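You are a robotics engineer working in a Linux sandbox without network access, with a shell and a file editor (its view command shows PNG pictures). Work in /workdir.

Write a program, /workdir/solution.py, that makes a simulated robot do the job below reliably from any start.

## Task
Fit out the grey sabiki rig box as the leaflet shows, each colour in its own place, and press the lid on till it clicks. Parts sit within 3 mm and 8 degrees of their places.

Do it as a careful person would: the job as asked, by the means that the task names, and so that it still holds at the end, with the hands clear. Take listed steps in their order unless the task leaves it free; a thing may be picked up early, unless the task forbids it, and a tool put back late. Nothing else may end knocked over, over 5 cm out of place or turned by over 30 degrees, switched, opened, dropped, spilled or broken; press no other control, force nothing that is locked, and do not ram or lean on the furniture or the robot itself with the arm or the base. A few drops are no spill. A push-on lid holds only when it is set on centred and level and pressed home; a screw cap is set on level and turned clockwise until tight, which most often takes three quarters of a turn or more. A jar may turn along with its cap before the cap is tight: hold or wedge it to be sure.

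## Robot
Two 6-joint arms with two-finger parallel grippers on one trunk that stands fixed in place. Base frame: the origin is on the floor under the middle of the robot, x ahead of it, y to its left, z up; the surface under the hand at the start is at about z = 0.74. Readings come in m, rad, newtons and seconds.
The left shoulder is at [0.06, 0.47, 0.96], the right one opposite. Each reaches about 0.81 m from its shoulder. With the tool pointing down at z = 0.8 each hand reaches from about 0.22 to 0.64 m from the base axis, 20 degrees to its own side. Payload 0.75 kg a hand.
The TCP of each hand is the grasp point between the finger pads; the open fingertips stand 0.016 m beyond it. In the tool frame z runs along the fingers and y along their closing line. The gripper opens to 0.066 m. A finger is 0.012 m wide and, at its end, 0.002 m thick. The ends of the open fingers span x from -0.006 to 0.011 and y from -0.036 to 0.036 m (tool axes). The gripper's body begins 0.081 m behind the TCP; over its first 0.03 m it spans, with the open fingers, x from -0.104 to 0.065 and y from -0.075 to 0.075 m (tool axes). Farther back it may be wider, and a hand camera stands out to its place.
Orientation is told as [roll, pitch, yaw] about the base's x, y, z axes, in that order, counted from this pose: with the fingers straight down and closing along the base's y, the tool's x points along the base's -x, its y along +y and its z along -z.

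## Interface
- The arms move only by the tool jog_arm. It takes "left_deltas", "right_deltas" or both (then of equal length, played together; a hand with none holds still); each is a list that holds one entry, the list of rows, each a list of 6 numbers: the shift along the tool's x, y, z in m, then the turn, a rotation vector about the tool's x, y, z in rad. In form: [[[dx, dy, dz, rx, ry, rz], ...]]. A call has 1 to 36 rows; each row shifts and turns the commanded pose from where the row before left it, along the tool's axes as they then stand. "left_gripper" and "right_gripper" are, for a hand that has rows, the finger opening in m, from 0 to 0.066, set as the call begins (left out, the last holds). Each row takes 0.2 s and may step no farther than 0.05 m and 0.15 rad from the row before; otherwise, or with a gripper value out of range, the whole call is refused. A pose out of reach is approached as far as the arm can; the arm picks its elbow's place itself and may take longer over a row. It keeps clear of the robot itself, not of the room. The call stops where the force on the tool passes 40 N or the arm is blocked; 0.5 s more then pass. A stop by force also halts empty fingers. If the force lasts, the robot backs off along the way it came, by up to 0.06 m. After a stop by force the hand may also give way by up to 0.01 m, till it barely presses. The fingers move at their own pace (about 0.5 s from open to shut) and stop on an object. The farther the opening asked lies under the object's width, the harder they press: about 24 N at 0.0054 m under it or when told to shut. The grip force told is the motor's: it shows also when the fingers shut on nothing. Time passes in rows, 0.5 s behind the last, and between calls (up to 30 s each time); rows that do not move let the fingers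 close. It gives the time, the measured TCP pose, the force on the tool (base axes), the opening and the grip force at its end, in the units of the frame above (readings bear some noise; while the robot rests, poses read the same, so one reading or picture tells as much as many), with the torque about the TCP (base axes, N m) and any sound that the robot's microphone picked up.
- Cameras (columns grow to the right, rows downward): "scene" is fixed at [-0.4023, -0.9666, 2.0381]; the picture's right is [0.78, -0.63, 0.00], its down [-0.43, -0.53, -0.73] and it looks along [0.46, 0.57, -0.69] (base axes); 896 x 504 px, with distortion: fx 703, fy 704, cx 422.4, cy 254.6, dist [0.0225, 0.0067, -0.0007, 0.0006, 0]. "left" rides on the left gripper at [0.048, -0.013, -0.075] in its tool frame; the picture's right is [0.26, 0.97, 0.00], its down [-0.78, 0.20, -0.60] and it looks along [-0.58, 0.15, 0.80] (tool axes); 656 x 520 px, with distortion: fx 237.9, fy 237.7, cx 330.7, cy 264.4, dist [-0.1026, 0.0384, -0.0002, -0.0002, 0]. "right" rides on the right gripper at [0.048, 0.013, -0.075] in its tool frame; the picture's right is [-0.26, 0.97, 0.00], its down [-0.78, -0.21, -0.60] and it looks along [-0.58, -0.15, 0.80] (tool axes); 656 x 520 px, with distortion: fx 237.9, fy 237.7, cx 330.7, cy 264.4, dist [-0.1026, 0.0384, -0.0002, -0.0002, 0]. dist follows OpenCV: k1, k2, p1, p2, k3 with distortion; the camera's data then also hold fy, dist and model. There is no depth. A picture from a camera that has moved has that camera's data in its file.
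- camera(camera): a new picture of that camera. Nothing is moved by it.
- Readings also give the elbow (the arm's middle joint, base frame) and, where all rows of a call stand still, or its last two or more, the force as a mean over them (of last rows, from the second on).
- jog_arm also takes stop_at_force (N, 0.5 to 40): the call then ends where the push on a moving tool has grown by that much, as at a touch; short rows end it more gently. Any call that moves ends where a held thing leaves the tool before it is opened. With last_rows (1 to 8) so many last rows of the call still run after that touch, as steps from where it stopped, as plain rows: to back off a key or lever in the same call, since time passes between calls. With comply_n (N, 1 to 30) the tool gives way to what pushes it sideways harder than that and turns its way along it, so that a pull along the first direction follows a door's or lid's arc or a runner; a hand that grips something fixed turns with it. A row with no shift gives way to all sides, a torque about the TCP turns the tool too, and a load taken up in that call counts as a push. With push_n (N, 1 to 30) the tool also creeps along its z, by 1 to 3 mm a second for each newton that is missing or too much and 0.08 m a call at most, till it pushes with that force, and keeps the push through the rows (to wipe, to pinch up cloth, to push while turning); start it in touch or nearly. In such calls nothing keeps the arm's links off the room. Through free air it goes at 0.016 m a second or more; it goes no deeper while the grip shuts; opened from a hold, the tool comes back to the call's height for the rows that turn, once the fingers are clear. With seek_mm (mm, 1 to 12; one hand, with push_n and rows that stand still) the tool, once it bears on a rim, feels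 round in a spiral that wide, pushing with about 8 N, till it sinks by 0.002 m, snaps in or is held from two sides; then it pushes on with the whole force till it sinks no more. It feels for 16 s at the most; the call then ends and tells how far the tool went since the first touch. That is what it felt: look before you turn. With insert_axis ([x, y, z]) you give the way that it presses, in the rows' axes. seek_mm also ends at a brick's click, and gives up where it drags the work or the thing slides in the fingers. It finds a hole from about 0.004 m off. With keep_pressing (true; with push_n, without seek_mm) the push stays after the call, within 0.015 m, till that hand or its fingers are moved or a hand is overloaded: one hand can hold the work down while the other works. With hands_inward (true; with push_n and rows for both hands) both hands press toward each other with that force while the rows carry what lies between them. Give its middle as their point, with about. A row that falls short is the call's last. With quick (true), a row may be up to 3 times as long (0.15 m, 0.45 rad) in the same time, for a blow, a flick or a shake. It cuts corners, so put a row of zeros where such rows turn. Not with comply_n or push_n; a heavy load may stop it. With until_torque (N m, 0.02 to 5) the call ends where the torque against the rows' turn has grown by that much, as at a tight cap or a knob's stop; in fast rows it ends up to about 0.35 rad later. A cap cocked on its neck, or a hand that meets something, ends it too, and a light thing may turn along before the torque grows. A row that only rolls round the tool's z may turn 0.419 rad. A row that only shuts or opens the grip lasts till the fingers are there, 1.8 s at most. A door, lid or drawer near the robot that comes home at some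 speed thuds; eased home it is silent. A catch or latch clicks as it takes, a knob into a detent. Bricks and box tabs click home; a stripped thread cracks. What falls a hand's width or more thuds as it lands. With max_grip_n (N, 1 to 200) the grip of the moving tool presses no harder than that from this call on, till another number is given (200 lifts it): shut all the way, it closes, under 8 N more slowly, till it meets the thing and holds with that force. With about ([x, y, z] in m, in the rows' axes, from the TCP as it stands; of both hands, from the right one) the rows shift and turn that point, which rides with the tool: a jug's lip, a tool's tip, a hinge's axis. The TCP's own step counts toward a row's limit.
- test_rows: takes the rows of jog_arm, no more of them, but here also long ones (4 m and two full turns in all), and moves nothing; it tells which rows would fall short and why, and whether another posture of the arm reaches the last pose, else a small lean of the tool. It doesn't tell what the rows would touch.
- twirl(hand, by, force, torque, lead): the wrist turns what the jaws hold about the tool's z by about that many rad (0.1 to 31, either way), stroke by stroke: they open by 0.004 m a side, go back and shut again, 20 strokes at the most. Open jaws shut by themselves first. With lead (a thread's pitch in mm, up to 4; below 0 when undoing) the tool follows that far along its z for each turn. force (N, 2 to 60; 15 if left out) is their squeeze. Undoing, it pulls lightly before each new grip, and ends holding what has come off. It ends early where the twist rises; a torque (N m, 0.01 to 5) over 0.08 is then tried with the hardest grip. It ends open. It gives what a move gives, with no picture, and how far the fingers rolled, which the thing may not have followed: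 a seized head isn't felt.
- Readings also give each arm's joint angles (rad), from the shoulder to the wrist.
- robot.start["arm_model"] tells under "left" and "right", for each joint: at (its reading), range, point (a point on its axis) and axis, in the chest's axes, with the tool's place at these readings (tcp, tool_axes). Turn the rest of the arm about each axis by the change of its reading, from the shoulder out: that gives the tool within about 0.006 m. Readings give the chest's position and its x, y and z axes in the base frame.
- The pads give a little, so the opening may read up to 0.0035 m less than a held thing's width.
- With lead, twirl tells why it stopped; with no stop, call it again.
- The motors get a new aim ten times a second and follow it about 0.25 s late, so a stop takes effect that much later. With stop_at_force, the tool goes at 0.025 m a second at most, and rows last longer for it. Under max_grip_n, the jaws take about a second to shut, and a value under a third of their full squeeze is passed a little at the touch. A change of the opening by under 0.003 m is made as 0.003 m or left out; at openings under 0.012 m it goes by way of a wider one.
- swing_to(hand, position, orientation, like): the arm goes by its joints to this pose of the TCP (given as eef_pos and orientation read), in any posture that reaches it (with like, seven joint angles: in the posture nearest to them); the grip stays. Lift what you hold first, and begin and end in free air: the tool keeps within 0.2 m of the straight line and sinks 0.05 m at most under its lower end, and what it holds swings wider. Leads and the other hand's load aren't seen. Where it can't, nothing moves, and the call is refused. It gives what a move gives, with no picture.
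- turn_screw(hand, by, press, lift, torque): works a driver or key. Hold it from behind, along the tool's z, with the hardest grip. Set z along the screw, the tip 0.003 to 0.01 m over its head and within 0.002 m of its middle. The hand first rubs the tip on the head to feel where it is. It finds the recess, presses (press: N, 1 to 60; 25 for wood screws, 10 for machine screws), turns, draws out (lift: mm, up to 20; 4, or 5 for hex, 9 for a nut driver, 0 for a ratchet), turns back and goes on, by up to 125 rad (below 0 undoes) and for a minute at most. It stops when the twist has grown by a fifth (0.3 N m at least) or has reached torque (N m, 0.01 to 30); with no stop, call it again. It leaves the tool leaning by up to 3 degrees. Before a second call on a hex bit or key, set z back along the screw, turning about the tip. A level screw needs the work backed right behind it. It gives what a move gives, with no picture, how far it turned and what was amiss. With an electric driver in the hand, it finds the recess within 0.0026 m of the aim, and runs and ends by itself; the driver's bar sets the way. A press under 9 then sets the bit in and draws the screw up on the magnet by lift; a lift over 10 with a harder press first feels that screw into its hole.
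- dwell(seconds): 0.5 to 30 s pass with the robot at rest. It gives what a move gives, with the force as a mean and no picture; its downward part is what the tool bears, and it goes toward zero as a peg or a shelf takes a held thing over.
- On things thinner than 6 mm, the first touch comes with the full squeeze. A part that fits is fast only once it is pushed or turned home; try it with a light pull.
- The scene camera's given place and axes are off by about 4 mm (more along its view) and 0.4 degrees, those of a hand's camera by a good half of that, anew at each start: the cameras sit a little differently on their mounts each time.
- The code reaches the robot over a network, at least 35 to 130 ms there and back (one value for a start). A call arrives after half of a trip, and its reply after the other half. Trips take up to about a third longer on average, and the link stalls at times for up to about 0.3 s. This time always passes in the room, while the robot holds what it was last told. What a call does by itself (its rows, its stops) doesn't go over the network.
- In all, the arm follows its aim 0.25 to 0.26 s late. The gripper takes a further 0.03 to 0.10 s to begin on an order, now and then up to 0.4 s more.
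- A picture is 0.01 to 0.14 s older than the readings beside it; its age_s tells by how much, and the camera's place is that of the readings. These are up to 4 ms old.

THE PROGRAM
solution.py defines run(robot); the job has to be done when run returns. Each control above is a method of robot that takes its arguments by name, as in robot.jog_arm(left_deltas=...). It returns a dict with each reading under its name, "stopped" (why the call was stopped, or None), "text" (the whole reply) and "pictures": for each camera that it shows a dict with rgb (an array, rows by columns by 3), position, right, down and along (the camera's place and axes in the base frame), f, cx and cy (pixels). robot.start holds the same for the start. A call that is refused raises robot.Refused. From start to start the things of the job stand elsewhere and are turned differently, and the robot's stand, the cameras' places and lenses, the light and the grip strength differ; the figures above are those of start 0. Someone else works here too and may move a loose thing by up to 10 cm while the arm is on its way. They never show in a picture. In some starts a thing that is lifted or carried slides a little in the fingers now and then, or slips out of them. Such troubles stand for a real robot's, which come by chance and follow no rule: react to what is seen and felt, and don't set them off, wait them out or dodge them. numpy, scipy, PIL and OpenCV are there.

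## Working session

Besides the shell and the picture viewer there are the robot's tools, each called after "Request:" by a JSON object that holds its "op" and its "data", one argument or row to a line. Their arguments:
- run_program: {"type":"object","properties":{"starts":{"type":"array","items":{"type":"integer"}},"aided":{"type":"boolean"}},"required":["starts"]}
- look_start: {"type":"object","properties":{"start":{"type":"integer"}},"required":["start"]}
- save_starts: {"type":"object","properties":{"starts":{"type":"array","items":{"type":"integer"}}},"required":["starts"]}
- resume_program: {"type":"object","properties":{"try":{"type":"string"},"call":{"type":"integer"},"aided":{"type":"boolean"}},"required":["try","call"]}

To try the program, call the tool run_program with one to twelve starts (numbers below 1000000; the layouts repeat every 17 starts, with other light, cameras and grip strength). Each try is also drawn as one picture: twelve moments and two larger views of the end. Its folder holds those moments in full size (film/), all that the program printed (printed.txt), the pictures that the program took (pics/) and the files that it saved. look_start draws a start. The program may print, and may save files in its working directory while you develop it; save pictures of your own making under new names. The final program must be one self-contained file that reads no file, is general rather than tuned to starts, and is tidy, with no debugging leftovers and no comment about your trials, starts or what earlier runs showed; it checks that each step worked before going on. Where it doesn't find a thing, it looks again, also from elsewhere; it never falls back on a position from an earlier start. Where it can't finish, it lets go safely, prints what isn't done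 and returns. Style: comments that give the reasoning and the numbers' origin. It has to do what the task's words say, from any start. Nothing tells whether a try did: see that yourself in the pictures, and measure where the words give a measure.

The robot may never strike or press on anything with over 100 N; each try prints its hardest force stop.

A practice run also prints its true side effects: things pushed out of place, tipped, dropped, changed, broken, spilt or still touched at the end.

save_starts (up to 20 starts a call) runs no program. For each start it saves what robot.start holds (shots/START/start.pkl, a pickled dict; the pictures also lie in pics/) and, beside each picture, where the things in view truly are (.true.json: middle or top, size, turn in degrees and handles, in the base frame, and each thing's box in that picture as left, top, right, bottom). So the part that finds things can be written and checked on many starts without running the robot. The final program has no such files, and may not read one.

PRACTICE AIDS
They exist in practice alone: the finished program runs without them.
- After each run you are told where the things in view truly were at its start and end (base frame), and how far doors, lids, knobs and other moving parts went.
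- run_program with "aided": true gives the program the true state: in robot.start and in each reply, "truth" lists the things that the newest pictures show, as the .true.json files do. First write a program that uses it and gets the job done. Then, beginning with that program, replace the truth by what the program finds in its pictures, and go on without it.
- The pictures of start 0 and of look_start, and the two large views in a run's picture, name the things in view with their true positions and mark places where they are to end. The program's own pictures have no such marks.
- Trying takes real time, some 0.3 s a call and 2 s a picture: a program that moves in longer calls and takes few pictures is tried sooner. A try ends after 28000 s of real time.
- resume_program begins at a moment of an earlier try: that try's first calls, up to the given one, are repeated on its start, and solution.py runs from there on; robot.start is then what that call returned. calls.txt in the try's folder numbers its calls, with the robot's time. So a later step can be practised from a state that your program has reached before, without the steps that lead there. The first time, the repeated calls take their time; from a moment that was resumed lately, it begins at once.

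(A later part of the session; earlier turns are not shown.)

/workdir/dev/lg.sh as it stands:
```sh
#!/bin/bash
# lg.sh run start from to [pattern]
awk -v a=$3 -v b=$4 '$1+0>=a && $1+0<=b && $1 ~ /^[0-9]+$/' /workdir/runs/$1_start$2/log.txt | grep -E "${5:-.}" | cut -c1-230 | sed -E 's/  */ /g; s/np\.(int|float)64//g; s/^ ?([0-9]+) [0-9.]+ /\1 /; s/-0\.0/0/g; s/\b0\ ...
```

Request:
{"op": "run_program", "data": {
  "starts": [102,103,104,105,106,107,108,109,110,116,117,118]
}}

```text
start 102: the program ran to its end; ended at 933 s after 383 calls; force stops 0; side effects: none; picture: runs/013_start102/film.png
truly, at the start (base frame, m): sinker rack middle [0.323, 0.031, 0.773], turned 87.0 degrees; thinnest pencil sinker middle [0.325, 0.19, 0.783], turned -90.0 degrees; thin pencil sinker middle [0.325, 0.27, 0.783], turned -90.0 degrees; thick pencil sinker middle [0.325, 0.15, 0.783], turned -90.0 degrees; thickest pencil sinker middle [0.325, 0.23, 0.783], turned -90.0 degrees; long divider middle [0.56, -0.29, 0.774], turned -90.0 degrees; short divider middle [0.34, -0.06, 0.775], turned -90.0 degrees; short divider middle [0.34, -0.105, 0.775], turned -90.0 degrees; green bead tube middle [0.562, -0.157, 0.781], turned 79.0 degrees; pink bead tube middle [0.343, -0.268, 0.781], turned -171.0 degrees; snap carton middle [0.64, -0.294, 0.754], turned 102.0 degrees; red rig winder middle [0.465, 0.179, 0.784], turned 0.0 degrees; orange rig winder middle [0.465, 0.281, 0.784], turned 0.0 degrees; yellow rig winder middle [0.465, 0.111, 0.784], turned 0.0 degrees; green rig winder middle [0.465, 0.247, 0.784], turned 0.0 degrees; teal rig winder middle [0.465, 0.315, 0.784], turned 0.0 degrees
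truly, at the end (base frame, m): sinker rack middle [0.448, 0.018, 0.777], turned -90.0 degrees; thinnest pencil sinker middle [0.448, 0.052, 0.792], turned -92.0 degrees; thin pencil sinker middle [0.448, 0.03, 0.792], turned -89.0 degrees; thick pencil sinker middle [0.448, 0.008, 0.792], turned -90.0 degrees; thickest pencil sinker middle [0.448, -0.014, 0.792], turned -89.0 degrees; long divider middle [0.469, -0.04, 0.778], turned -90.0 degrees; short divider middle [0.448, -0.035, 0.779], turned -90.0 degrees; short divider middle [0.448, -0.111, 0.779], turned -90.0 degrees; green bead tube middle [0.448, -0.056, 0.785], turned 127.0 degrees; pink bead tube middle [0.448, -0.09, 0.785], turned -140.0 degrees; snap carton middle [0.447, -0.13, 0.786], turned 90.0 degrees; red rig winder middle [0.499, 0.05, 0.789], turned 180.0 degrees; orange rig winder middle [0.498, 0.02, 0.789], turned 180.0 degrees; yellow rig winder middle [0.499, -0.01, 0.789], turned -180.0 degrees; green rig winder middle [0.499, -0.04, 0.789], turned 0.0 degrees; teal rig winder middle [0.499, -0.07, 0.789], turned 180.0 degrees
The box is fitted out and shut.

start 103: the program ran to its end; ended at 669 s after 289 calls; force stops 0; side effects: none; picture: runs/013_start103/film.png
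truly, at the start (base frame, m): sinker rack middle [0.34, 0.135, 0.773], turned -90.0 degrees; thinnest pencil sinker middle [0.325, 0.29, 0.783], turned -90.0 degrees; thin pencil sinker middle [0.325, 0.37, 0.783], turned -90.0 degrees; thick pencil sinker middle [0.325, 0.25, 0.783], turned -90.0 degrees; thickest pencil sinker middle [0.325, 0.33, 0.783], turned -90.0 degrees; long divider middle [0.56, -0.19, 0.774], turned -90.0 degrees; short divider middle [0.34, 0.04, 0.775], turned -90.0 degrees; short divider middle [0.34, -0.005, 0.775], turned -90.0 degrees; green bead tube middle [0.318, -0.162, 0.781], turned -38.0 degrees; pink bead tube middle [0.372, -0.164, 0.781], turned -87.0 degrees; snap carton middle [0.567, -0.044, 0.782], turned -113.0 degrees; red rig winder middle [0.465, 0.279, 0.784], turned 0.0 degrees; orange rig winder middle [0.465, 0.381, 0.784], turned 0.0 degrees; yellow rig winder middle [0.465, 0.211, 0.784], turned 0.0 degrees; green rig winder middle [0.465, 0.347, 0.784], turned 0.0 degrees; teal rig winder middle [0.465, 0.415, 0.784], turned 0.0 degrees
truly, at the end (base frame, m): sinker rack middle [0.448, 0.118, 0.777], turned -90.0 degrees; thinnest pencil sinker middle [0.448, 0.153, 0.792], turned -90.0 degrees; thin pencil sinker middle [0.448, 0.131, 0.792], turned -90.0 degrees; thick pencil sinker middle [0.447, 0.109, 0.792], turned -92.0 degrees; thickest pencil sinker middle [0.447, 0.087, 0.792], turned -89.0 degrees; long divider middle [0.469, 0.06, 0.778], turned -90.0 degrees; short divider middle [0.448, 0.066, 0.779], turned -90.0 degrees; short divider middle [0.448, -0.011, 0.779], turned -90.0 degrees; green bead tube middle [0.448, 0.044, 0.785], turned 154.0 degrees; pink bead tube middle [0.449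, 0.011, 0.785], turned 140.0 degrees; snap carton middle [0.449, -0.03, 0.786], turned -90.0 degrees; red rig winder middle [0.498, 0.15, 0.789], turned -179.0 degrees; orange rig winder middle [0.498, 0.121, 0.788], turned -1.0 degrees; yellow rig winder middle [0.499, 0.09, 0.789], turned -180.0 degrees; green rig winder middle [0.497, 0.06, 0.789], turned -179.0 degrees; teal rig winder middle [0.498, 0.03, 0.789], turned -180.0 degrees
The box is fitted out and shut.

start 104: the program ran to its end; ended at 962 s after 449 calls; force stops 0; side effects: none; picture: runs/013_start104/film.png
truly, at the start (base frame, m): sinker rack middle [0.328, 0.04, 0.773], turned -24.0 degrees; thinnest pencil sinker middle [0.325, 0.24, 0.783], turned -90.0 degrees; thin pencil sinker middle [0.325, 0.32, 0.783], turned -90.0 degrees; thick pencil sinker middle [0.325, 0.2, 0.783], turned -90.0 degrees; thickest pencil sinker middle [0.325, 0.28, 0.783], turned -90.0 degrees; long divider middle [0.56, -0.24, 0.774], turned -90.0 degrees; short divider middle [0.34, -0.01, 0.775], turned -90.0 degrees; short divider middle [0.34, -0.055, 0.775], turned -90.0 degrees; green bead tube middle [0.32, -0.171, 0.781], turned 0.0 degrees; pink bead tube middle [0.573, 0.06, 0.781], turned 85.0 degrees; snap carton middle [0.368, -0.157, 0.782], turned 12.0 degrees; red rig winder middle [0.465, 0.229, 0.784], turned 0.0 degrees; orange rig winder middle [0.465, 0.331, 0.784], turned 0.0 degrees; yellow rig winder middle [0.465, 0.161, 0.784], turned 0.0 degrees; green rig winder middle [0.465, 0.297, 0.784], turned 0.0 degrees; teal rig winder middle [0.465, 0.365, 0.784], turned 0.0 degrees
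truly, at the end (base frame, m): sinker rack middle [0.448, 0.068, 0.777], turned -90.0 degrees; thinnest pencil sinker middle [0.448, 0.103, 0.792], turned -91.0 degrees; thin pencil sinker middle [0.448, 0.081, 0.792], turned -90.0 degrees; thick pencil sinker middle [0.448, 0.059, 0.792], turned -89.0 degrees; thickest pencil sinker middle [0.448, 0.037, 0.792], turned -90.0 degrees; long divider middle [0.469, 0.011, 0.778], turned -90.0 degrees; short divider middle [0.448, 0.016, 0.779], turned -90.0 degrees; short divider middle [0.448, -0.061, 0.779], turned -90.0 degrees; green bead tube middle [0.448, -0.006, 0.785], turned -151.0 degrees; pink bead tube middle [0.449, -0.039, 0.785], turned 86.0 degrees; snap carton middle [0.449, -0.079, 0.786], turned -90.0 degrees; red rig winder middle [0.5, 0.1, 0.789], turned -180.0 degrees; orange rig winder middle [0.497, 0.07, 0.788], turned -1.0 degrees; yellow rig winder middle [0.499, 0.04, 0.789], turned 180.0 degrees; green rig winder middle [0.5, 0.01, 0.788], turned -1.0 degrees; teal rig winder middle [0.5, -0.02, 0.789], turned 0.0 degrees
The box is fitted out and shut.

start 105: the program ran to its end; ended at 1370 s after 556 calls; force stops 0; side effects: none; picture: runs/013_start105/film.png
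truly, at the start (base frame, m): sinker rack middle [0.318, 0.052, 0.773], turned 171.0 degrees; thinnest pencil sinker middle [0.325, 0.24, 0.783], turned -90.0 degrees; thin pencil sinker middle [0.325, 0.32, 0.783], turned -90.0 degrees; thick pencil sinker middle [0.325, 0.2, 0.783], turned -90.0 degrees; thickest pencil sinker middle [0.325, 0.28, 0.783], turned -90.0 degrees; long divider middle [0.56, -0.24, 0.774], turned -90.0 degrees; short divider middle [0.34, -0.01, 0.775], turned -90.0 degrees; short divider middle [0.34, -0.055, 0.775], turned -90.0 degrees; green bead tube middle [0.615, -0.215, 0.751], turned 71.0 degrees; pink bead tube middle [0.388, -0.086, 0.781], turned 53.0 degrees; snap carton middle [0.33, -0.114, 0.782], turned -69.0 degrees; red rig winder middle [0.465, 0.229, 0.784], turned 0.0 degrees; orange rig winder middle [0.465, 0.331, 0.784], turned 0.0 degrees; yellow rig winder middle [0.465, 0.161, 0.784], turned 0.0 degrees; green rig winder middle [0.465, 0.297, 0.784], turned 0.0 degrees; teal rig winder middle [0.465, 0.365, 0.784], turned 0.0 degrees
truly, at the end (base frame, m): sinker rack middle [0.312, 0.035, 0.773], turned 155.0 degrees; thinnest pencil sinker middle [0.327, 0.237, 0.783], turned -90.0 degrees; thin pencil sinker middle [0.327, 0.317, 0.783], turned -90.0 degrees; thick pencil sinker middle [0.327, 0.197, 0.783], turned -90.0 degrees; thickest pencil sinker middle [0.327, 0.277, 0.783], turned -90.0 degrees; long divider middle [0.471, 0.007, 0.778], turned -90.0 degrees; short divider middle [0.45, 0.013, 0.779], turned -90.0 degrees; green bead tube middle [0.358, 0.082, 0.769], turned 72.0 degrees; pink bead tube middle [0.45, -0.041, 0.785], turned 66.0 degrees; snap carton middle [0.449, -0.083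, 0.789], turned -90.0 degrees; red rig winder middle [0.504, 0.097, 0.789], turned 0.0 degrees; orange rig winder middle [0.467, 0.328, 0.785], turned -1.0 degrees; yellow rig winder middle [0.5, 0.037, 0.788], turned -1.0 degrees; green rig winder middle [0.467, 0.294, 0.784], turned 0.0 degrees; teal rig winder middle [0.503, -0.023, 0.789], turned 0.0 degrees; blue rig winder middle [0.501, -0.053, 0.789], turned 0.0 degrees
ngers shut to 0.0 mm on 26.5 mm
snap carton: a finger came down on something
snap carton: a finger came down on something
snap carton: a finger came down on something
green bead tube: it does not go in as it is held
green bead tube: a finger came down on something
green bead tube: a finger came down on something
green bead tube: a finger came down on something
purple winder: a finger came down on something
purple winder: a finger came down on something
purple winder: a finger came down on something
purple winder: a finger came down on something
blue winder: a finger came down on something
teal winder: a finger came down on something
teal winder: a finger came down on something
teal winder: a finger came down on something
green winder: a finger came down on something
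green winder: the fingers shut to 0.0 mm on 15.0 mm
green winder: a finger came down on something
green winder: the fingers shut to 0.0 mm on 15.0 mm
yellow winder: a finger came down on something
yellow winder: a finger came down on something
orange winder: a finger came down on something
orange winder: a finger came down on something
orange winder: a finger came down on something
orange winder: a finger came down on something
sinker rack: the fingers have no room around it
sinker rack: the fingers have no room around it
sinker rack: the fingers have no room around it
sinker rack: the fingers have no room around it
snap carton: a finger came down on something
snap carton: a finger came down on something
snap carton: a finger came down on something
snap carton: a finger came down on something
green bead tube: a finger came down on something
green bead tube: a finger came down on something
green bead tube: a finger came down on something
green bead tube: a finger came down on something
purple winder: a finger came down on something
purple winder: a finger came down on something
purple winder: the fingers shut to 0.0 mm on 15.0 mm
purple winder: a finger came down on something
green winder: a finger came down on something
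green winder: a finger came down on something
green winder: a finger came down on something
green winder: a finger came down on something
orange winder: a finger came down on something
orange winder: a finger came down on something
orange winder: a finger came down on something
orange winder: a finger came down on something
Not done: sinker rack, 16 mm sinker, 14 mm sinker, 12 mm sinker, 10 mm sinker, snap carton, green bead tube, purple winder, green winder, orange winder, lid

start 106: the program ran to its end; ended at 955 s after 400 calls; force stops 0; side effects: none; picture: runs/013_start106/film.png
truly, at the start (base frame, m): sinker rack middle [0.327, 0.063, 0.773], turned -177.0 degrees; thinnest pencil sinker middle [0.325, 0.24, 0.783], turned -90.0 degrees; thin pencil sinker middle [0.325, 0.32, 0.783], turned -90.0 degrees; thick pencil sinker middle [0.325, 0.2, 0.783], turned -90.0 degrees; thickest pencil sinker middle [0.325, 0.28, 0.783], turned -90.0 degrees; long divider middle [0.56, -0.24, 0.774], turned -90.0 degrees; short divider middle [0.34, -0.01, 0.775], turned -90.0 degrees; short divider middle [0.34, -0.055, 0.775], turned -90.0 degrees; green bead tube middle [0.611, -0.258, 0.763], turned -140.0 degrees; pink bead tube middle [0.61, -0.077, 0.751], turned -72.0 degrees; snap carton middle [0.316, -0.241, 0.782], turned -24.0 degrees; red rig winder middle [0.465, 0.229, 0.784], turned 0.0 degrees; orange rig winder middle [0.465, 0.331, 0.784], turned 0.0 degrees; yellow rig winder middle [0.465, 0.161, 0.784], turned 0.0 degrees; green rig winder middle [0.465, 0.297, 0.784], turned 0.0 degrees; teal rig winder middle [0.465, 0.365, 0.784], turned 0.0 degrees
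truly, at the end (base frame, m): sinker rack middle [0.448, 0.068, 0.777], turned -90.0 degrees; thinnest pencil sinker middle [0.448, 0.102, 0.792], turned -91.0 degrees; thin pencil sinker middle [0.448, 0.08, 0.792], turned -89.0 degrees; thick pencil sinker middle [0.448, 0.058, 0.792], turned -90.0 degrees; thickest pencil sinker middle [0.448, 0.036, 0.792], turned -87.0 degrees; long divider middle [0.469, 0.011, 0.778], turned -90.0 degrees; short divider middle [0.448, 0.017, 0.779], turned -90.0 degrees; short divider middle [0.448, -0.06, 0.779], turned -90.0 degrees; green bead tube middle [0.448, -0.006, 0.785], turned -93.0 degrees; pink bead tube middle [0.448, -0.038, 0.785], turned -41.0 degrees; snap carton middle [0.448, -0.079, 0.786], turned -90.0 degrees; red rig winder middle [0.498, 0.101, 0.788], turned -2.0 degrees; orange rig winder middle [0.498, 0.071, 0.788], turned -1.0 degrees; yellow rig winder middle [0.499, 0.04, 0.789], turned -1.0 degrees; green rig winder middle [0.5, 0.01, 0.789], turned -5.0 degrees; teal rig winder middle [0.5, -0.019, 0.789], turned 0.0 degrees
12 mm sinker: the fingers shut to 0.0 mm on 12.0 mm
12 mm sinker: the fingers have no room around it
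12 mm sinker: the fingers have no room around it
12 mm sinker: the fingers have no room around it
snap carton: it slipped out of the fingers
pink bead tube: it does not go in as it is held
12 mm sinker: the fingers have no room around it
12 mm sinker: the fingers have no room around it
12 mm sinker: the fingers have no room around it
12 mm sinker: the fingers have no room around it
Not done: 12 mm sinker, lid

start 107: the program ran to its end; ended at 870 s after 370 calls; force stops 0; side effects: none; picture: runs/013_start107/film.png
truly, at the start (base frame, m): sinker rack middle [0.34, 0.085, 0.773], turned -90.0 degrees; thinnest pencil sinker middle [0.325, 0.24, 0.783], turned -90.0 degrees; thin pencil sinker middle [0.325, 0.32, 0.783], turned -90.0 degrees; thick pencil sinker middle [0.325, 0.2, 0.783], turned -90.0 degrees; thickest pencil sinker middle [0.325, 0.28, 0.783], turned -90.0 degrees; long divider middle [0.56, -0.24, 0.774], turned -90.0 degrees; short divider middle [0.34, -0.01, 0.775], turned -90.0 degrees; short divider middle [0.34, -0.055, 0.775], turned -90.0 degrees; green bead tube middle [0.58, -0.009, 0.781], turned -176.0 degrees; pink bead tube middle [0.392, -0.046, 0.781], turned -4.0 degrees; snap carton middle [0.353, -0.179, 0.782], turned -116.0 degrees; red rig winder middle [0.465, 0.229, 0.784], turned 0.0 degrees; orange rig winder middle [0.465, 0.331, 0.784], turned 0.0 degrees; yellow rig winder middle [0.465, 0.161, 0.784], turned 0.0 degrees; green rig winder middle [0.465, 0.297, 0.784], turned 0.0 degrees; teal rig winder middle [0.465, 0.365, 0.784], turned 0.0 degrees
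truly, at the end (base frame, m): sinker rack middle [0.448, 0.069, 0.777], turned -90.0 degrees; thinnest pencil sinker middle [0.447, 0.104, 0.792], turned -91.0 degrees; thin pencil sinker middle [0.448, 0.081, 0.792], turned -91.0 degrees; thick pencil sinker middle [0.448, 0.059, 0.792], turned -90.0 degrees; thickest pencil sinker middle [0.447, 0.038, 0.792], turned -91.0 degrees; long divider middle [0.468, 0.01, 0.778], turned -90.0 degrees; short divider middle [0.448, 0.016, 0.779], turned -90.0 degrees; short divider middle [0.448, -0.06, 0.779], turned -90.0 degrees; green bead tube middle [0.448, -0.006, 0.785], turned 150.0 degrees; pink bead tube middle [0.448, -0.038, 0.785], turned 10.0 degrees; snap carton middle [0.448, -0.079, 0.786], turned -90.0 degrees; red rig winder middle [0.499, 0.101, 0.789], turned 180.0 degrees; orange rig winder middle [0.499, 0.07, 0.789], turned 180.0 degrees; yellow rig winder middle [0.5, 0.041, 0.789], turned 180.0 degrees; green rig winder middle [0.498, 0.01, 0.788], turned -2.0 degrees; teal rig winder middle [0.498, -0.019, 0.789], turned 0.0 degrees
The box is fitted out and shut.

start 108: the program ran to its end; ended at 1061 s after 450 calls; force stops 0; side effects: none; picture: runs/013_start108/film.png
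truly, at the start (base frame, m): sinker rack middle [0.351, 0.075, 0.773], turned -95.0 degrees; thinnest pencil sinker middle [0.325, 0.24, 0.783], turned -90.0 degrees; thin pencil sinker middle [0.325, 0.32, 0.783], turned -90.0 degrees; thick pencil sinker middle [0.325, 0.2, 0.783], turned -90.0 degrees; thickest pencil sinker middle [0.325, 0.28, 0.783], turned -90.0 degrees; long divider middle [0.56, -0.24, 0.774], turned -90.0 degrees; short divider middle [0.34, -0.01, 0.775], turned -90.0 degrees; short divider middle [0.34, -0.055, 0.775], turned -90.0 degrees; green bead tube middle [0.606, -0.225, 0.763], turned 88.0 degrees; pink bead tube middle [0.358, -0.081, 0.781], turned 178.0 degrees; snap carton middle [0.368, -0.203, 0.782], turned -64.0 degrees; red rig winder middle [0.465, 0.229, 0.784], turned 0.0 degrees; orange rig winder middle [0.465, 0.331, 0.784], turned 0.0 degrees; yellow rig winder middle [0.465, 0.161, 0.784], turned 0.0 degrees; green rig winder middle [0.465, 0.297, 0.784], turned 0.0 degrees; teal rig winder middle [0.465, 0.365, 0.784], turned 0.0 degrees
truly, at the end (base frame, m): sinker rack middle [0.44, 0.066, 0.777], turned -91.0 degrees; thinnest pencil sinker middle [0.441, 0.101, 0.792], turned -93.0 degrees; thin pencil sinker middle [0.441, 0.079, 0.792], turned -92.0 degrees; thick pencil sinker middle [0.44, 0.057, 0.792], turned -87.0 degrees; thickest pencil sinker middle [0.44, 0.035, 0.792], turned -95.0 degrees; long divider middle [0.459, 0.009, 0.778], turned -91.0 degrees; short divider middle [0.439, 0.015, 0.779], turned -91.0 degrees; short divider middle [0.438, -0.062, 0.779], turned -91.0 degrees; green bead tube middle [0.62, -0.223, 0.764], turned 66.0 degrees; pink bead tube middle [0.347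, -0.081, 0.781], turned 177.0 degrees; snap carton middle [0.33, -0.154, 0.772], turned -119.0 degrees; red rig winder middle [0.49, 0.098, 0.789], turned -1.0 degrees; orange rig winder middle [0.491, 0.067, 0.788], turned -3.0 degrees; yellow rig winder middle [0.491, 0.037, 0.788], turned -3.0 degrees; green rig winder middle [0.49, 0.008, 0.788], turned -3.0 degrees; teal rig winder middle [0.489, -0.022, 0.788], turned -1.0 degrees
snap carton: the fingers shut to 0.0 mm on 28.4 mm
snap carton: a finger came down on something
snap carton: a finger came down on something
snap carton: a finger came down on something
pink bead tube: a finger came down on something
pink bead tube: a finger came down on something
pink bead tube: a finger came down on something
pink bead tube: a finger came down on something
green bead tube: the fingers shut to 0.8 mm on 22.2 mm
green bead tube: a finger came down on something
green bead tube: the fingers shut to 0.0 mm on 22.2 mm
green bead tube: a finger came down on something
snap carton: a finger came down on something
snap carton: a finger came down on something
snap carton: a finger came down on something
snap carton: a finger came down on something
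pink bead tube: a finger came down on something
pink bead tube: a finger came down on something
pink bead tube: a finger came down on something
pink bead tube: a finger came down on something
green bead tube: the fingers shut to 0.0 mm on 22.2 mm
green bead tube: a finger came down on something
green bead tube: a finger came down on something
green bead tube: a finger came down on something
Not done: snap carton, pink bead tube, green bead tube, lid

start 109: the program ran to its end; ended at 965 s after 406 calls; force stops 0; side effects: none; picture: runs/013_start109/film.png
truly, at the start (base frame, m): sinker rack middle [0.388, 0.02, 0.773], turned 92.0 degrees; thinnest pencil sinker middle [0.325, 0.24, 0.783], turned -90.0 degrees; thin pencil sinker middle [0.325, 0.32, 0.783], turned -90.0 degrees; thick pencil sinker middle [0.325, 0.2, 0.783], turned -90.0 degrees; thickest pencil sinker middle [0.325, 0.28, 0.783], turned -90.0 degrees; long divider middle [0.56, -0.24, 0.774], turned -90.0 degrees; short divider middle [0.34, -0.01, 0.775], turned -90.0 degrees; short divider middle [0.34, -0.055, 0.775], turned -90.0 degrees; green bead tube middle [0.317, -0.097, 0.781], turned -87.0 degrees; pink bead tube middle [0.357, -0.115, 0.781], turned -143.0 degrees; snap carton middle [0.351, -0.248, 0.782], turned -155.0 degrees; red rig winder middle [0.465, 0.229, 0.784], turned 0.0 degrees; orange rig winder middle [0.465, 0.331, 0.784], turned 0.0 degrees; yellow rig winder middle [0.465, 0.161, 0.784], turned 0.0 degrees; green rig winder middle [0.465, 0.297, 0.784], turned 0.0 degrees; teal rig winder middle [0.465, 0.365, 0.784], turned 0.0 degrees
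truly, at the end (base frame, m): sinker rack middle [0.448, 0.068, 0.777], turned -90.0 degrees; thinnest pencil sinker middle [0.448, 0.103, 0.792], turned -94.0 degrees; thin pencil sinker middle [0.448, 0.081, 0.792], turned -79.0 degrees; thick pencil sinker middle [0.448, 0.059, 0.792], turned -89.0 degrees; thickest pencil sinker middle [0.448, 0.037, 0.792], turned -91.0 degrees; long divider middle [0.469, 0.011, 0.778], turned -90.0 degrees; short divider middle [0.448, 0.017, 0.779], turned -90.0 degrees; short divider middle [0.448, -0.061, 0.779], turned -90.0 degrees; green bead tube middle [0.448, -0.006, 0.785], turned 107.0 degrees; pink bead tube middle [0.448, -0.038, 0.785], turned -127.0 degrees; snap carton middle [0.448, -0.08, 0.786], turned -90.0 degrees; red rig winder middle [0.498, 0.1, 0.789], turned -1.0 degrees; orange rig winder middle [0.499, 0.07, 0.789], turned -2.0 degrees; yellow rig winder middle [0.499, 0.04, 0.789], turned -1.0 degrees; green rig winder middle [0.499, 0.01, 0.789], turned -1.0 degrees; teal rig winder middle [0.501, -0.019, 0.788], turned 0.0 degrees
12 mm sinker: the fingers shut to 0.0 mm on 12.0 mm
12 mm sinker: the fingers have no room around it
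12 mm sinker: the fingers have no room around it
12 mm sinker: the fingers have no room around it
snap carton: the fingers shut to 0.0 mm on 26.5 mm
green bead tube: it is never where it was last seen
12 mm sinker: the fingers have no room around it
12 mm sinker: the fingers have no room around it
12 mm sinker: the fingers have no room around it
12 mm sinker: the fingers have no room around it
Not done: 12 mm sinker, lid

start 110: the program ran to its end; ended at 581 s after 245 calls; force stops 0; side effects: none; picture: runs/013_start110/film.png
truly, at the start (base frame, m): sinker rack middle [0.34, 0.135, 0.773], turned -90.0 degrees; thinnest pencil sinker middle [0.325, 0.29, 0.783], turned -90.0 degrees; thin pencil sinker middle [0.325, 0.37, 0.783], turned -90.0 degrees; thick pencil sinker middle [0.325, 0.25, 0.783], turned -90.0 degrees; thickest pencil sinker middle [0.325, 0.33, 0.783], turned -90.0 degrees; long divider middle [0.56, -0.19, 0.774], turned -90.0 degrees; short divider middle [0.34, 0.04, 0.775], turned -90.0 degrees; short divider middle [0.34, -0.005, 0.775], turned -90.0 degrees; green bead tube middle [0.324, -0.128, 0.781], turned 10.0 degrees; pink bead tube middle [0.564, 0.101, 0.781], turned 34.0 degrees; snap carton middle [0.331, -0.083, 0.782], turned -105.0 degrees; red rig winder middle [0.465, 0.279, 0.784], turned 0.0 degrees; orange rig winder middle [0.465, 0.381, 0.784], turned 0.0 degrees; yellow rig winder middle [0.465, 0.211, 0.784], turned 0.0 degrees; green rig winder middle [0.465, 0.347, 0.784], turned 0.0 degrees; teal rig winder middle [0.465, 0.415, 0.784], turned 0.0 degrees
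truly, at the end (base frame, m): sinker rack middle [0.34, 0.135, 0.773], turned -90.0 degrees; thinnest pencil sinker middle [0.325, 0.29, 0.783], turned -90.0 degrees; thin pencil sinker middle [0.325, 0.37, 0.783], turned -90.0 degrees; thick pencil sinker middle [0.325, 0.25, 0.783], turned -90.0 degrees; thickest pencil sinker middle [0.325, 0.33, 0.783], turned -90.0 degrees; long divider middle [0.469, 0.061, 0.778], turned -90.0 degrees; short divider middle [0.449, 0.067, 0.779], turned -90.0 degrees; short divider middle [0.448, -0.01, 0.779], turned -90.0 degrees; green bead tube middle [0.448, 0.045, 0.785], turned -33.0 degrees; pink bead tube middle [0.449, 0.012, 0.785], turned 6.0 degrees; snap carton middle [0.449, -0.029, 0.786], turned 90.0 degrees; red rig winder middle [0.499, 0.151, 0.788], turned 0.0 degrees; orange rig winder middle [0.498, 0.121, 0.789], turned 0.0 degrees; yellow rig winder middle [0.499, 0.091, 0.789], turned 178.0 degrees; green rig winder middle [0.499, 0.061, 0.789], turned 0.0 degrees; teal rig winder middle [0.498, 0.031, 0.788], turned 0.0 degrees
sinker rack: the fingers have no room around it
sinker rack: the fingers have no room around it
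sinker rack: the fingers have no room around it
sinker rack: the fingers have no room around it
sinker rack: the fingers have no room around it
sinker rack: the fingers have no room around it
sinker rack: the fingers have no room around it
sinker rack: the fingers have no room around it
Not done: sinker rack, 16 mm sinker, 14 mm sinker, 12 mm sinker, 10 mm sinker, lid

start 116: the program ran to its end; ended at 1184 s after 537 calls; force stops 3, the hardest at 52 N; side effects: none; picture: runs/013_start116/film.png
truly, at the start (base frame, m): sinker rack middle [0.34, 0.085, 0.773], turned -90.0 degrees; thinnest pencil sinker middle [0.325, 0.24, 0.783], turned -90.0 degrees; thin pencil sinker middle [0.325, 0.32, 0.783], turned -90.0 degrees; thick pencil sinker middle [0.325, 0.2, 0.783], turned -90.0 degrees; thickest pencil sinker middle [0.325, 0.28, 0.783], turned -90.0 degrees; long divider middle [0.56, -0.24, 0.774], turned -90.0 degrees; short divider middle [0.34, -0.01, 0.775], turned -90.0 degrees; short divider middle [0.34, -0.055, 0.775], turned -90.0 degrees; green bead tube middle [0.335, -0.133, 0.781], turned 31.0 degrees; pink bead tube middle [0.384, 0.087, 0.781], turned 61.0 degrees; snap carton middle [0.341, -0.087, 0.782], turned 94.0 degrees; red rig winder middle [0.465, 0.229, 0.784], turned 0.0 degrees; orange rig winder middle [0.465, 0.331, 0.784], turned 0.0 degrees; yellow rig winder middle [0.465, 0.161, 0.784], turned 0.0 degrees; green rig winder middle [0.465, 0.297, 0.784], turned 0.0 degrees; teal rig winder middle [0.465, 0.365, 0.784], turned 0.0 degrees
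truly, at the end (base frame, m): sinker rack middle [0.45, 0.068, 0.778], turned -90.0 degrees; thinnest pencil sinker middle [0.451, 0.103, 0.793], turned -89.0 degrees; thin pencil sinker middle [0.451, 0.081, 0.793], turned -94.0 degrees; thick pencil sinker middle [0.451, 0.059, 0.793], turned -94.0 degrees; thickest pencil sinker middle [0.451, 0.037, 0.793], turned -90.0 degrees; long divider middle [0.468, 0.01, 0.778], turned -90.0 degrees; short divider middle [0.45, 0.017, 0.78], turned -90.0 degrees; short divider middle [0.448, -0.061, 0.779], turned -90.0 degrees; green bead tube middle [0.449, -0.005, 0.786], turned -136.0 degrees; pink bead tube middle [0.449, -0.038, 0.786], turned -2.0 degrees; snap carton middle [0.451, -0.079, 0.787], turned 90.0 degrees; red rig winder middle [0.497, 0.1, 0.788], turned -2.0 degrees; orange rig winder middle [0.499, 0.07, 0.789], turned 180.0 degrees; yellow rig winder middle [0.501, 0.04, 0.789], turned -180.0 degrees; green rig winder middle [0.501, 0.01, 0.789], turned 180.0 degrees; teal rig winder middle [0.501, -0.02, 0.789], turned 0.0 degrees
Not done: the lid's click

start 117: the program ran to its end; ended at 959 s after 431 calls; force stops 0; side effects: none; picture: runs/013_start117/film.png
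truly, at the start (base frame, m): sinker rack middle [0.39, 0.135, 0.773], turned -90.0 degrees; thinnest pencil sinker middle [0.375, 0.29, 0.783], turned -90.0 degrees; thin pencil sinker middle [0.375, 0.37, 0.783], turned -90.0 degrees; thick pencil sinker middle [0.375, 0.25, 0.783], turned -90.0 degrees; thickest pencil sinker middle [0.375, 0.33, 0.783], turned -90.0 degrees; long divider middle [0.61, -0.19, 0.774], turned -90.0 degrees; short divider middle [0.39, 0.04, 0.775], turned -90.0 degrees; short divider middle [0.39, -0.005, 0.775], turned -90.0 degrees; green bead tube middle [0.419, -0.093, 0.781], turned -19.0 degrees; pink bead tube middle [0.447, 0.073, 0.781], turned 91.0 degrees; snap carton middle [0.418, -0.145, 0.782], turned -167.0 degrees; red rig winder middle [0.515, 0.279, 0.784], turned 0.0 degrees; orange rig winder middle [0.515, 0.381, 0.784], turned 0.0 degrees; yellow rig winder middle [0.515, 0.211, 0.784], turned 0.0 degrees; green rig winder middle [0.515, 0.347, 0.784], turned 0.0 degrees; teal rig winder middle [0.515, 0.415, 0.784], turned 0.0 degrees
truly, at the end (base frame, m): sinker rack middle [0.39, 0.135, 0.773], turned -90.0 degrees; thinnest pencil sinker middle [0.375, 0.29, 0.783], turned -90.0 degrees; thin pencil sinker middle [0.375, 0.37, 0.783], turned -90.0 degrees; thick pencil sinker middle [0.375, 0.25, 0.783], turned -90.0 degrees; thickest pencil sinker middle [0.375, 0.33, 0.783], turned -90.0 degrees; long divider middle [0.519, 0.061, 0.778], turned -90.0 degrees; short divider middle [0.499, 0.066, 0.779], turned -90.0 degrees; short divider middle [0.498, -0.01, 0.779], turned -90.0 degrees; green bead tube middle [0.499, 0.045, 0.785], turned -35.0 degrees; pink bead tube middle [0.499, 0.011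, 0.785], turned -149.0 degrees; snap carton middle [0.497, -0.029, 0.786], turned 90.0 degrees; red rig winder middle [0.55, 0.15, 0.788], turned 0.0 degrees; orange rig winder middle [0.55, 0.12, 0.789], turned 1.0 degrees; yellow rig winder middle [0.549, 0.09, 0.789], turned 1.0 degrees; green rig winder middle [0.548, 0.06, 0.789], turned 0.0 degrees; teal rig winder middle [0.551, 0.031, 0.789], turned 0.0 degrees
sinker rack: the fingers have no room around it
sinker rack: the fingers have no room around it
sinker rack: the fingers have no room around it
sinker rack: the fingers have no room around it
sinker rack: the fingers have no room around it
sinker rack: the fingers have no room around it
sinker rack: the fingers have no room around it
sinker rack: the fingers have no room around it
Not done: sinker rack, 16 mm sinker, 14 mm sinker, 12 mm sinker, 10 mm sinker, lid

start 118: the program ran to its end; ended at 856 s after 356 calls; force stops 0; side effects: none; picture: runs/013_start118/film.png
truly, at the start (base frame, m): sinker rack middle [0.34, 0.085, 0.773], turned -90.0 degrees; thinnest pencil sinker middle [0.325, 0.24, 0.783], turned -90.0 degrees; thin pencil sinker middle [0.325, 0.32, 0.783], turned -90.0 degrees; thick pencil sinker middle [0.325, 0.2, 0.783], turned -90.0 degrees; thickest pencil sinker middle [0.325, 0.28, 0.783], turned -90.0 degrees; long divider middle [0.56, -0.24, 0.774], turned -90.0 degrees; short divider middle [0.34, -0.01, 0.775], turned -90.0 degrees; short divider middle [0.34, -0.055, 0.775], turned -90.0 degrees; green bead tube middle [0.615, -0.144, 0.751], turned 100.0 degrees; pink bead tube middle [0.358, -0.108, 0.781], turned 129.0 degrees; snap carton middle [0.356, -0.222, 0.782], turned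 -123.0 degrees; red rig winder middle [0.465, 0.229, 0.784], turned 0.0 degrees; orange rig winder middle [0.465, 0.331, 0.784], turned 0.0 degrees; yellow rig winder middle [0.465, 0.161, 0.784], turned 0.0 degrees; green rig winder middle [0.465, 0.297, 0.784], turned 0.0 degrees; teal rig winder middle [0.465, 0.365, 0.784], turned 0.0 degrees
truly, at the end (base frame, m): sinker rack middle [0.447, 0.068, 0.777], turned -90.0 degrees; thinnest pencil sinker middle [0.447, 0.103, 0.792], turned -90.0 degrees; thin pencil sinker middle [0.448, 0.081, 0.792], turned -90.0 degrees; thick pencil sinker middle [0.447, 0.058, 0.792], turned -87.0 degrees; thickest pencil sinker middle [0.447, 0.037, 0.792], turned -90.0 degrees; long divider middle [0.468, 0.01, 0.778], turned -90.0 degrees; short divider middle [0.448, 0.015, 0.779], turned -90.0 degrees; short divider middle [0.447, -0.062, 0.779], turned -90.0 degrees; green bead tube middle [0.448, -0.006, 0.785], turned 109.0 degrees; pink bead tube middle [0.447, -0.039, 0.785], turned 134.0 degrees; snap carton middle [0.448, -0.08, 0.786], turned -90.0 degrees; red rig winder middle [0.499, 0.1, 0.789], turned 180.0 degrees; orange rig winder middle [0.498, 0.07, 0.789], turned -180.0 degrees; yellow rig winder middle [0.5, 0.04, 0.789], turned -180.0 degrees; green rig winder middle [0.499, 0.01, 0.789], turned -179.0 degrees; teal rig winder middle [0.5, -0.02, 0.789], turned 0.0 degrees
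green bead tube: it does not go in as it is held
The box is fitted out and shut.
```

```bash
cd /workdir; for s in 110 117 105; do echo "== $s"; dev/lg.sh 013 $s 0 40 'search sinker|pick sinker|see sinker' | cut -c1-150 | head -7; done; for s in 106 109; do echo "== $s"; n=$(grep -m1 'PRINT 12 mm' runs/013_start$s/log.txt | awk '{print $1}'); dev/lg.sh 013 $s $((n-14)) $((n+3)) 'see|search|pick|GO_IN|fingers|PRINT|FIT' | cut -c1-170 | head -14; done
```

```text
== 110
32 search sinker rack 0.93 [-32. 364.4 14.9] z[-0. 1. -0.] x[0. -0. -1.] (0.3, 0.1)
32 pick sinker rack None
32 pick sinker rack None
32 pick sinker rack None
32 pick sinker rack None
== 117
32 search sinker rack 0.86 [-10. 364.5 14.9] z[0. 1. -0.] x[0. -0. -1.] (0.3, 0.1)
32 pick sinker rack None
32 pick sinker rack None
32 pick sinker rack None
32 pick sinker rack None
== 105
32 search sinker rack 0.86 [-12.6 364.3 14.8] z[0. 1. -0.] x[0. -0. -1.] (0.3, 0.1)
32 pick sinker rack None
32 pick sinker rack None
32 pick sinker rack None
32 pick sinker rack None
== 106
88 see 12 mm sinker True 0.63/52 0.67/55 0.72/58 moved (-2.1 0 13.1 | -0.7 0.5 0) at [-34.9 70.3 46.5] (4, 1.5)
88 pick 12 mm sinker ('left', 384, 12.0)
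90 see 12 mm sinker True 0.55/63 0.55/68 moved (-0.8 3.2 -1.9 | 2.6 0.2 -0.2) at [-35.6 73.5 44.6] (4, 1.5)
92 see 12 mm sinker True 0.50/62 0.48/62 moved (-1.0 1.2 -0.7 | -8.6 -7.0 -0.2) at [-36.6 74.6 43.8] (4, 1.5)
92 pick 12 mm sinker ('left', 384, 12.0)
94 see 12 mm sinker True 0.58/55 0.58/55 moved (-0.9 0.1 0.2 | -6.6 -0.9 -0.2) at [-37.5 74.7 44. ] (4, 1.5)
96 see 12 mm sinker True 0.52/54 0.52/54 moved (-0.7 0.9 -1.2 | -8.3 -4.1 -0.1) at [-38.1 75.6 42.8] (4, 1.5)
96 pick 12 mm sinker ('left', 384, 12.0)
98 see 12 mm sinker True 0.60/52 0.62/52 moved (0.7 0.3 -0.1 | -2.2 -1.8 0.1) at [-37.5 75.9 42.7] (4, 1.5)
100 fingers l 0 -> 0 N 25.3 {'max_grip_n': 200}
101 fingers l 25.5 -> 24.9 N 0 {}
102 PRINT 12 mm sinker: the fingers shut to 0 mm on 12.0 mm
104 search 12 mm sinker 0.94 [-25.1 -91.1 10.4] z[1. 05 05] x[0.05 1. -0. ] (4, 1.5)
== 109
93 see 12 mm sinker True 0.57/52 0.56/52 moved (-1.2 0.9 -0.5 | -5.9 -3.2 -0.1) at [-37.8 74.9 44.6] (4, 1.5)
95 see 12 mm sinker True 0.52/52 0.53/54 moved (-0.4 0.7 -1.8 | -8.2 -5.5 -0.2) at [-38.2 75.6 42.8] (4, 1.5)
95 pick 12 mm sinker ('left', 384, 12.0)
97 see 12 mm sinker True 0.51/50 0.50/50 moved (0.1 -0.2 0 | -4.1 -0.4 -0.4) at [-38.1 75.4 42.8] (4, 1.5)
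99 see 12 mm sinker True 0.46/53 0.47/54 moved (0 0.6 -1.4 | -6.1 -3.8 -0.1) at [-38.1 76. 41.4] (4, 1.5)
99 pick 12 mm sinker ('left', 582, 12.0)
101 see 12 mm sinker True 0.57/49 0.58/52 moved (1.6 -3.3 2.7 | 2.8 1.9 0) at [-36.5 72.7 44.1] (4, 1.5)
103 see 12 mm sinker True 0.53/55 0.49/56 moved (-1.0 -0.5 1.0 | -4.8 0.1 -0.4) at [-37.5 72.2 45.2] (4, 1.5)
105 fingers l 0 -> 0 N 20.7 {'max_grip_n': 200}
106 fingers l 25.6 -> 26.0 N 0 {}
107 PRINT 12 mm sinker: the fingers shut to 0 mm on 12.0 mm
109 search 12 mm sinker 0.98 [9.9 -8.8 11. ] z[-1. 01 02] x[0.01 -1. 0. ] (4, 1.5)
```

```bash
cd /workdir && dev/lg.sh 013 110 0 33 'look|search|travel|mount' | cut -c1-140 | head -30; python3 dev/show.py 013 110 12,17,32 0.75
```

```text
6 mount right [46.99 14.18 -78.86]
10 mount left [49.48 -12.96 -75.66]
11 travel l [-51. 213. 220.] z [0. 0. -1.] q [0.48 0.23 1.53 01 1.38 0.48]
12 look l score 0.58 news (2.5 4.8 3.3 | 0 0.5 -3.5) off (3.6 4.0 4.2 | 0 0 -3.8)
13 travel l [11. 263. 137.] z [0.17 0. -0.98] q [0.36 0.33 1.7 09 0.96 0.47]
14 look l score 0.59 news (-1.0 2.1 -0.5 | 0.4 0.1 0) off (0.1 1.9 0.7 | 0.4 0.3 0)
15 travel l [-181. 270. 241.] z [01 -0. -1. ] q [0.53 -0.25 2.04 0. 1.35 0.53]
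16 travel r [-190. -4. 219.] z [0.42 0. -0.91] q [1.29 0.75 0.73 -0.41 1.52 1.28]
17 look r score 0.66 news (-4.1 15.3 5.4 | 1.8 -1.6 3.7) off (-4.9 14.7 8.0 | 2.0 -1.7 3.7)
17 search lid 1.13 [-23.9 -255.7 23. ] z[01 -0. 1. ] x[1. 0.01 0.01] (0.3, 0.1)
17 search snap carton 1.30 [-148.9 -143. 24. ] z[-0. 0. 1.] x[-0.97 0.26 -0. ] (0.3, 0.1)
17 search pink bead tube 0.99 [132.5 32.3 -6.6] z[-0.1 1. 0. ] x[-1. -0.1 -0. ] (0.3, 0.1)
17 search green bead tube 1.54 [-155.7 -188.4 23.2] z[01 0. 1. ] x[1. 04 0.01] (0.3, 0.1)
18 travel r [-83. -244. 220.] z [0. 0. -1.] q [0.67 0.31 1.4 0.02 1.47 0.72]
19 look r score 0.62 news (0.1 -2.5 -0.3 | -0.1 -0.2 -0.4) off (0.5 -1.9 7.5 | 0.8 -0.8 -0.6)
20 travel r [12. -184. 207.] z [0.57 0. -0.82] q [0.8 0.47 1.35 -0.51 1.01 1.07]
21 look r score 0.75 news (0.6 0.3 -1.3 | 0 0.1 0) off (0.3 0.2 -3.5 | -0.2 0.4 -0.2)
21 search pink bead tube 1.18 [84. 40.7 23.2] z[-0. 01 1. ] x[1. 04 0. ] (0.3, 0.1)
22 travel r [-182. -385. 242.] z [0.06 0.01 -1. ] q [0.53 -0.24 2.03 0. 1.35 0.53]
23 travel l [14. 53. 209.] z [0.57 0. -0.82] q [0.84 0.46 1.35 -0.54 0.96 1.14]
24 look l score 0.74 news (-1.7 -0.8 -1.1 | -0.1 0.4 -0.3) off (-0.8 0 -2.3 | -0.3 0.6 -0.2)
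25 travel l [6. 263. 200.] z [0.64 0. -0.77] q [0.46 0.03 2.05 -0.65 0.49 1.02]
26 look l score 0.91 news (0.9 0.3 0.8 | 0 0 0) off (-0.2 0.2 1.1 | -0.1 -0.2 0)
27 travel l [-181. 270. 242.] z [01 -0. -1. ] q [0.52 -0.24 2.03 0. 1.35 0.52]
28 travel r [8. -394. 225.] z [0.17 0. -0.98] q [0.31 0.26 1.5 04 1.28 0.36]
29 look r score 0.84 news (0.1 1.2 0.6 | 0.1 -0.1 0) off (1.6 0 -0.4 | -0.3 0.1 0.1)
30 travel r [-182. -384. 241.] z [0.06 0.01 -1. ] q [0.53 -0.25 2.04 0. 1.35 0.53]
31 travel l [-11. 393. 220.] z [0. 0. -1.] q [0.05 0.2 1.59 01 1.35 0.12]
32 look l score 0.62 news (1.8 -0.1 -1.0 | -0.1 -0.1 -0.2) off (2.6 0.2 -1.7 | 0.1 0 -0.3)
32 search sinker rack 0.93 [-32. 364.4 14.9] z[-0. 1. -0.] x[0. -0. -1.] (0.3, 0.1)
```

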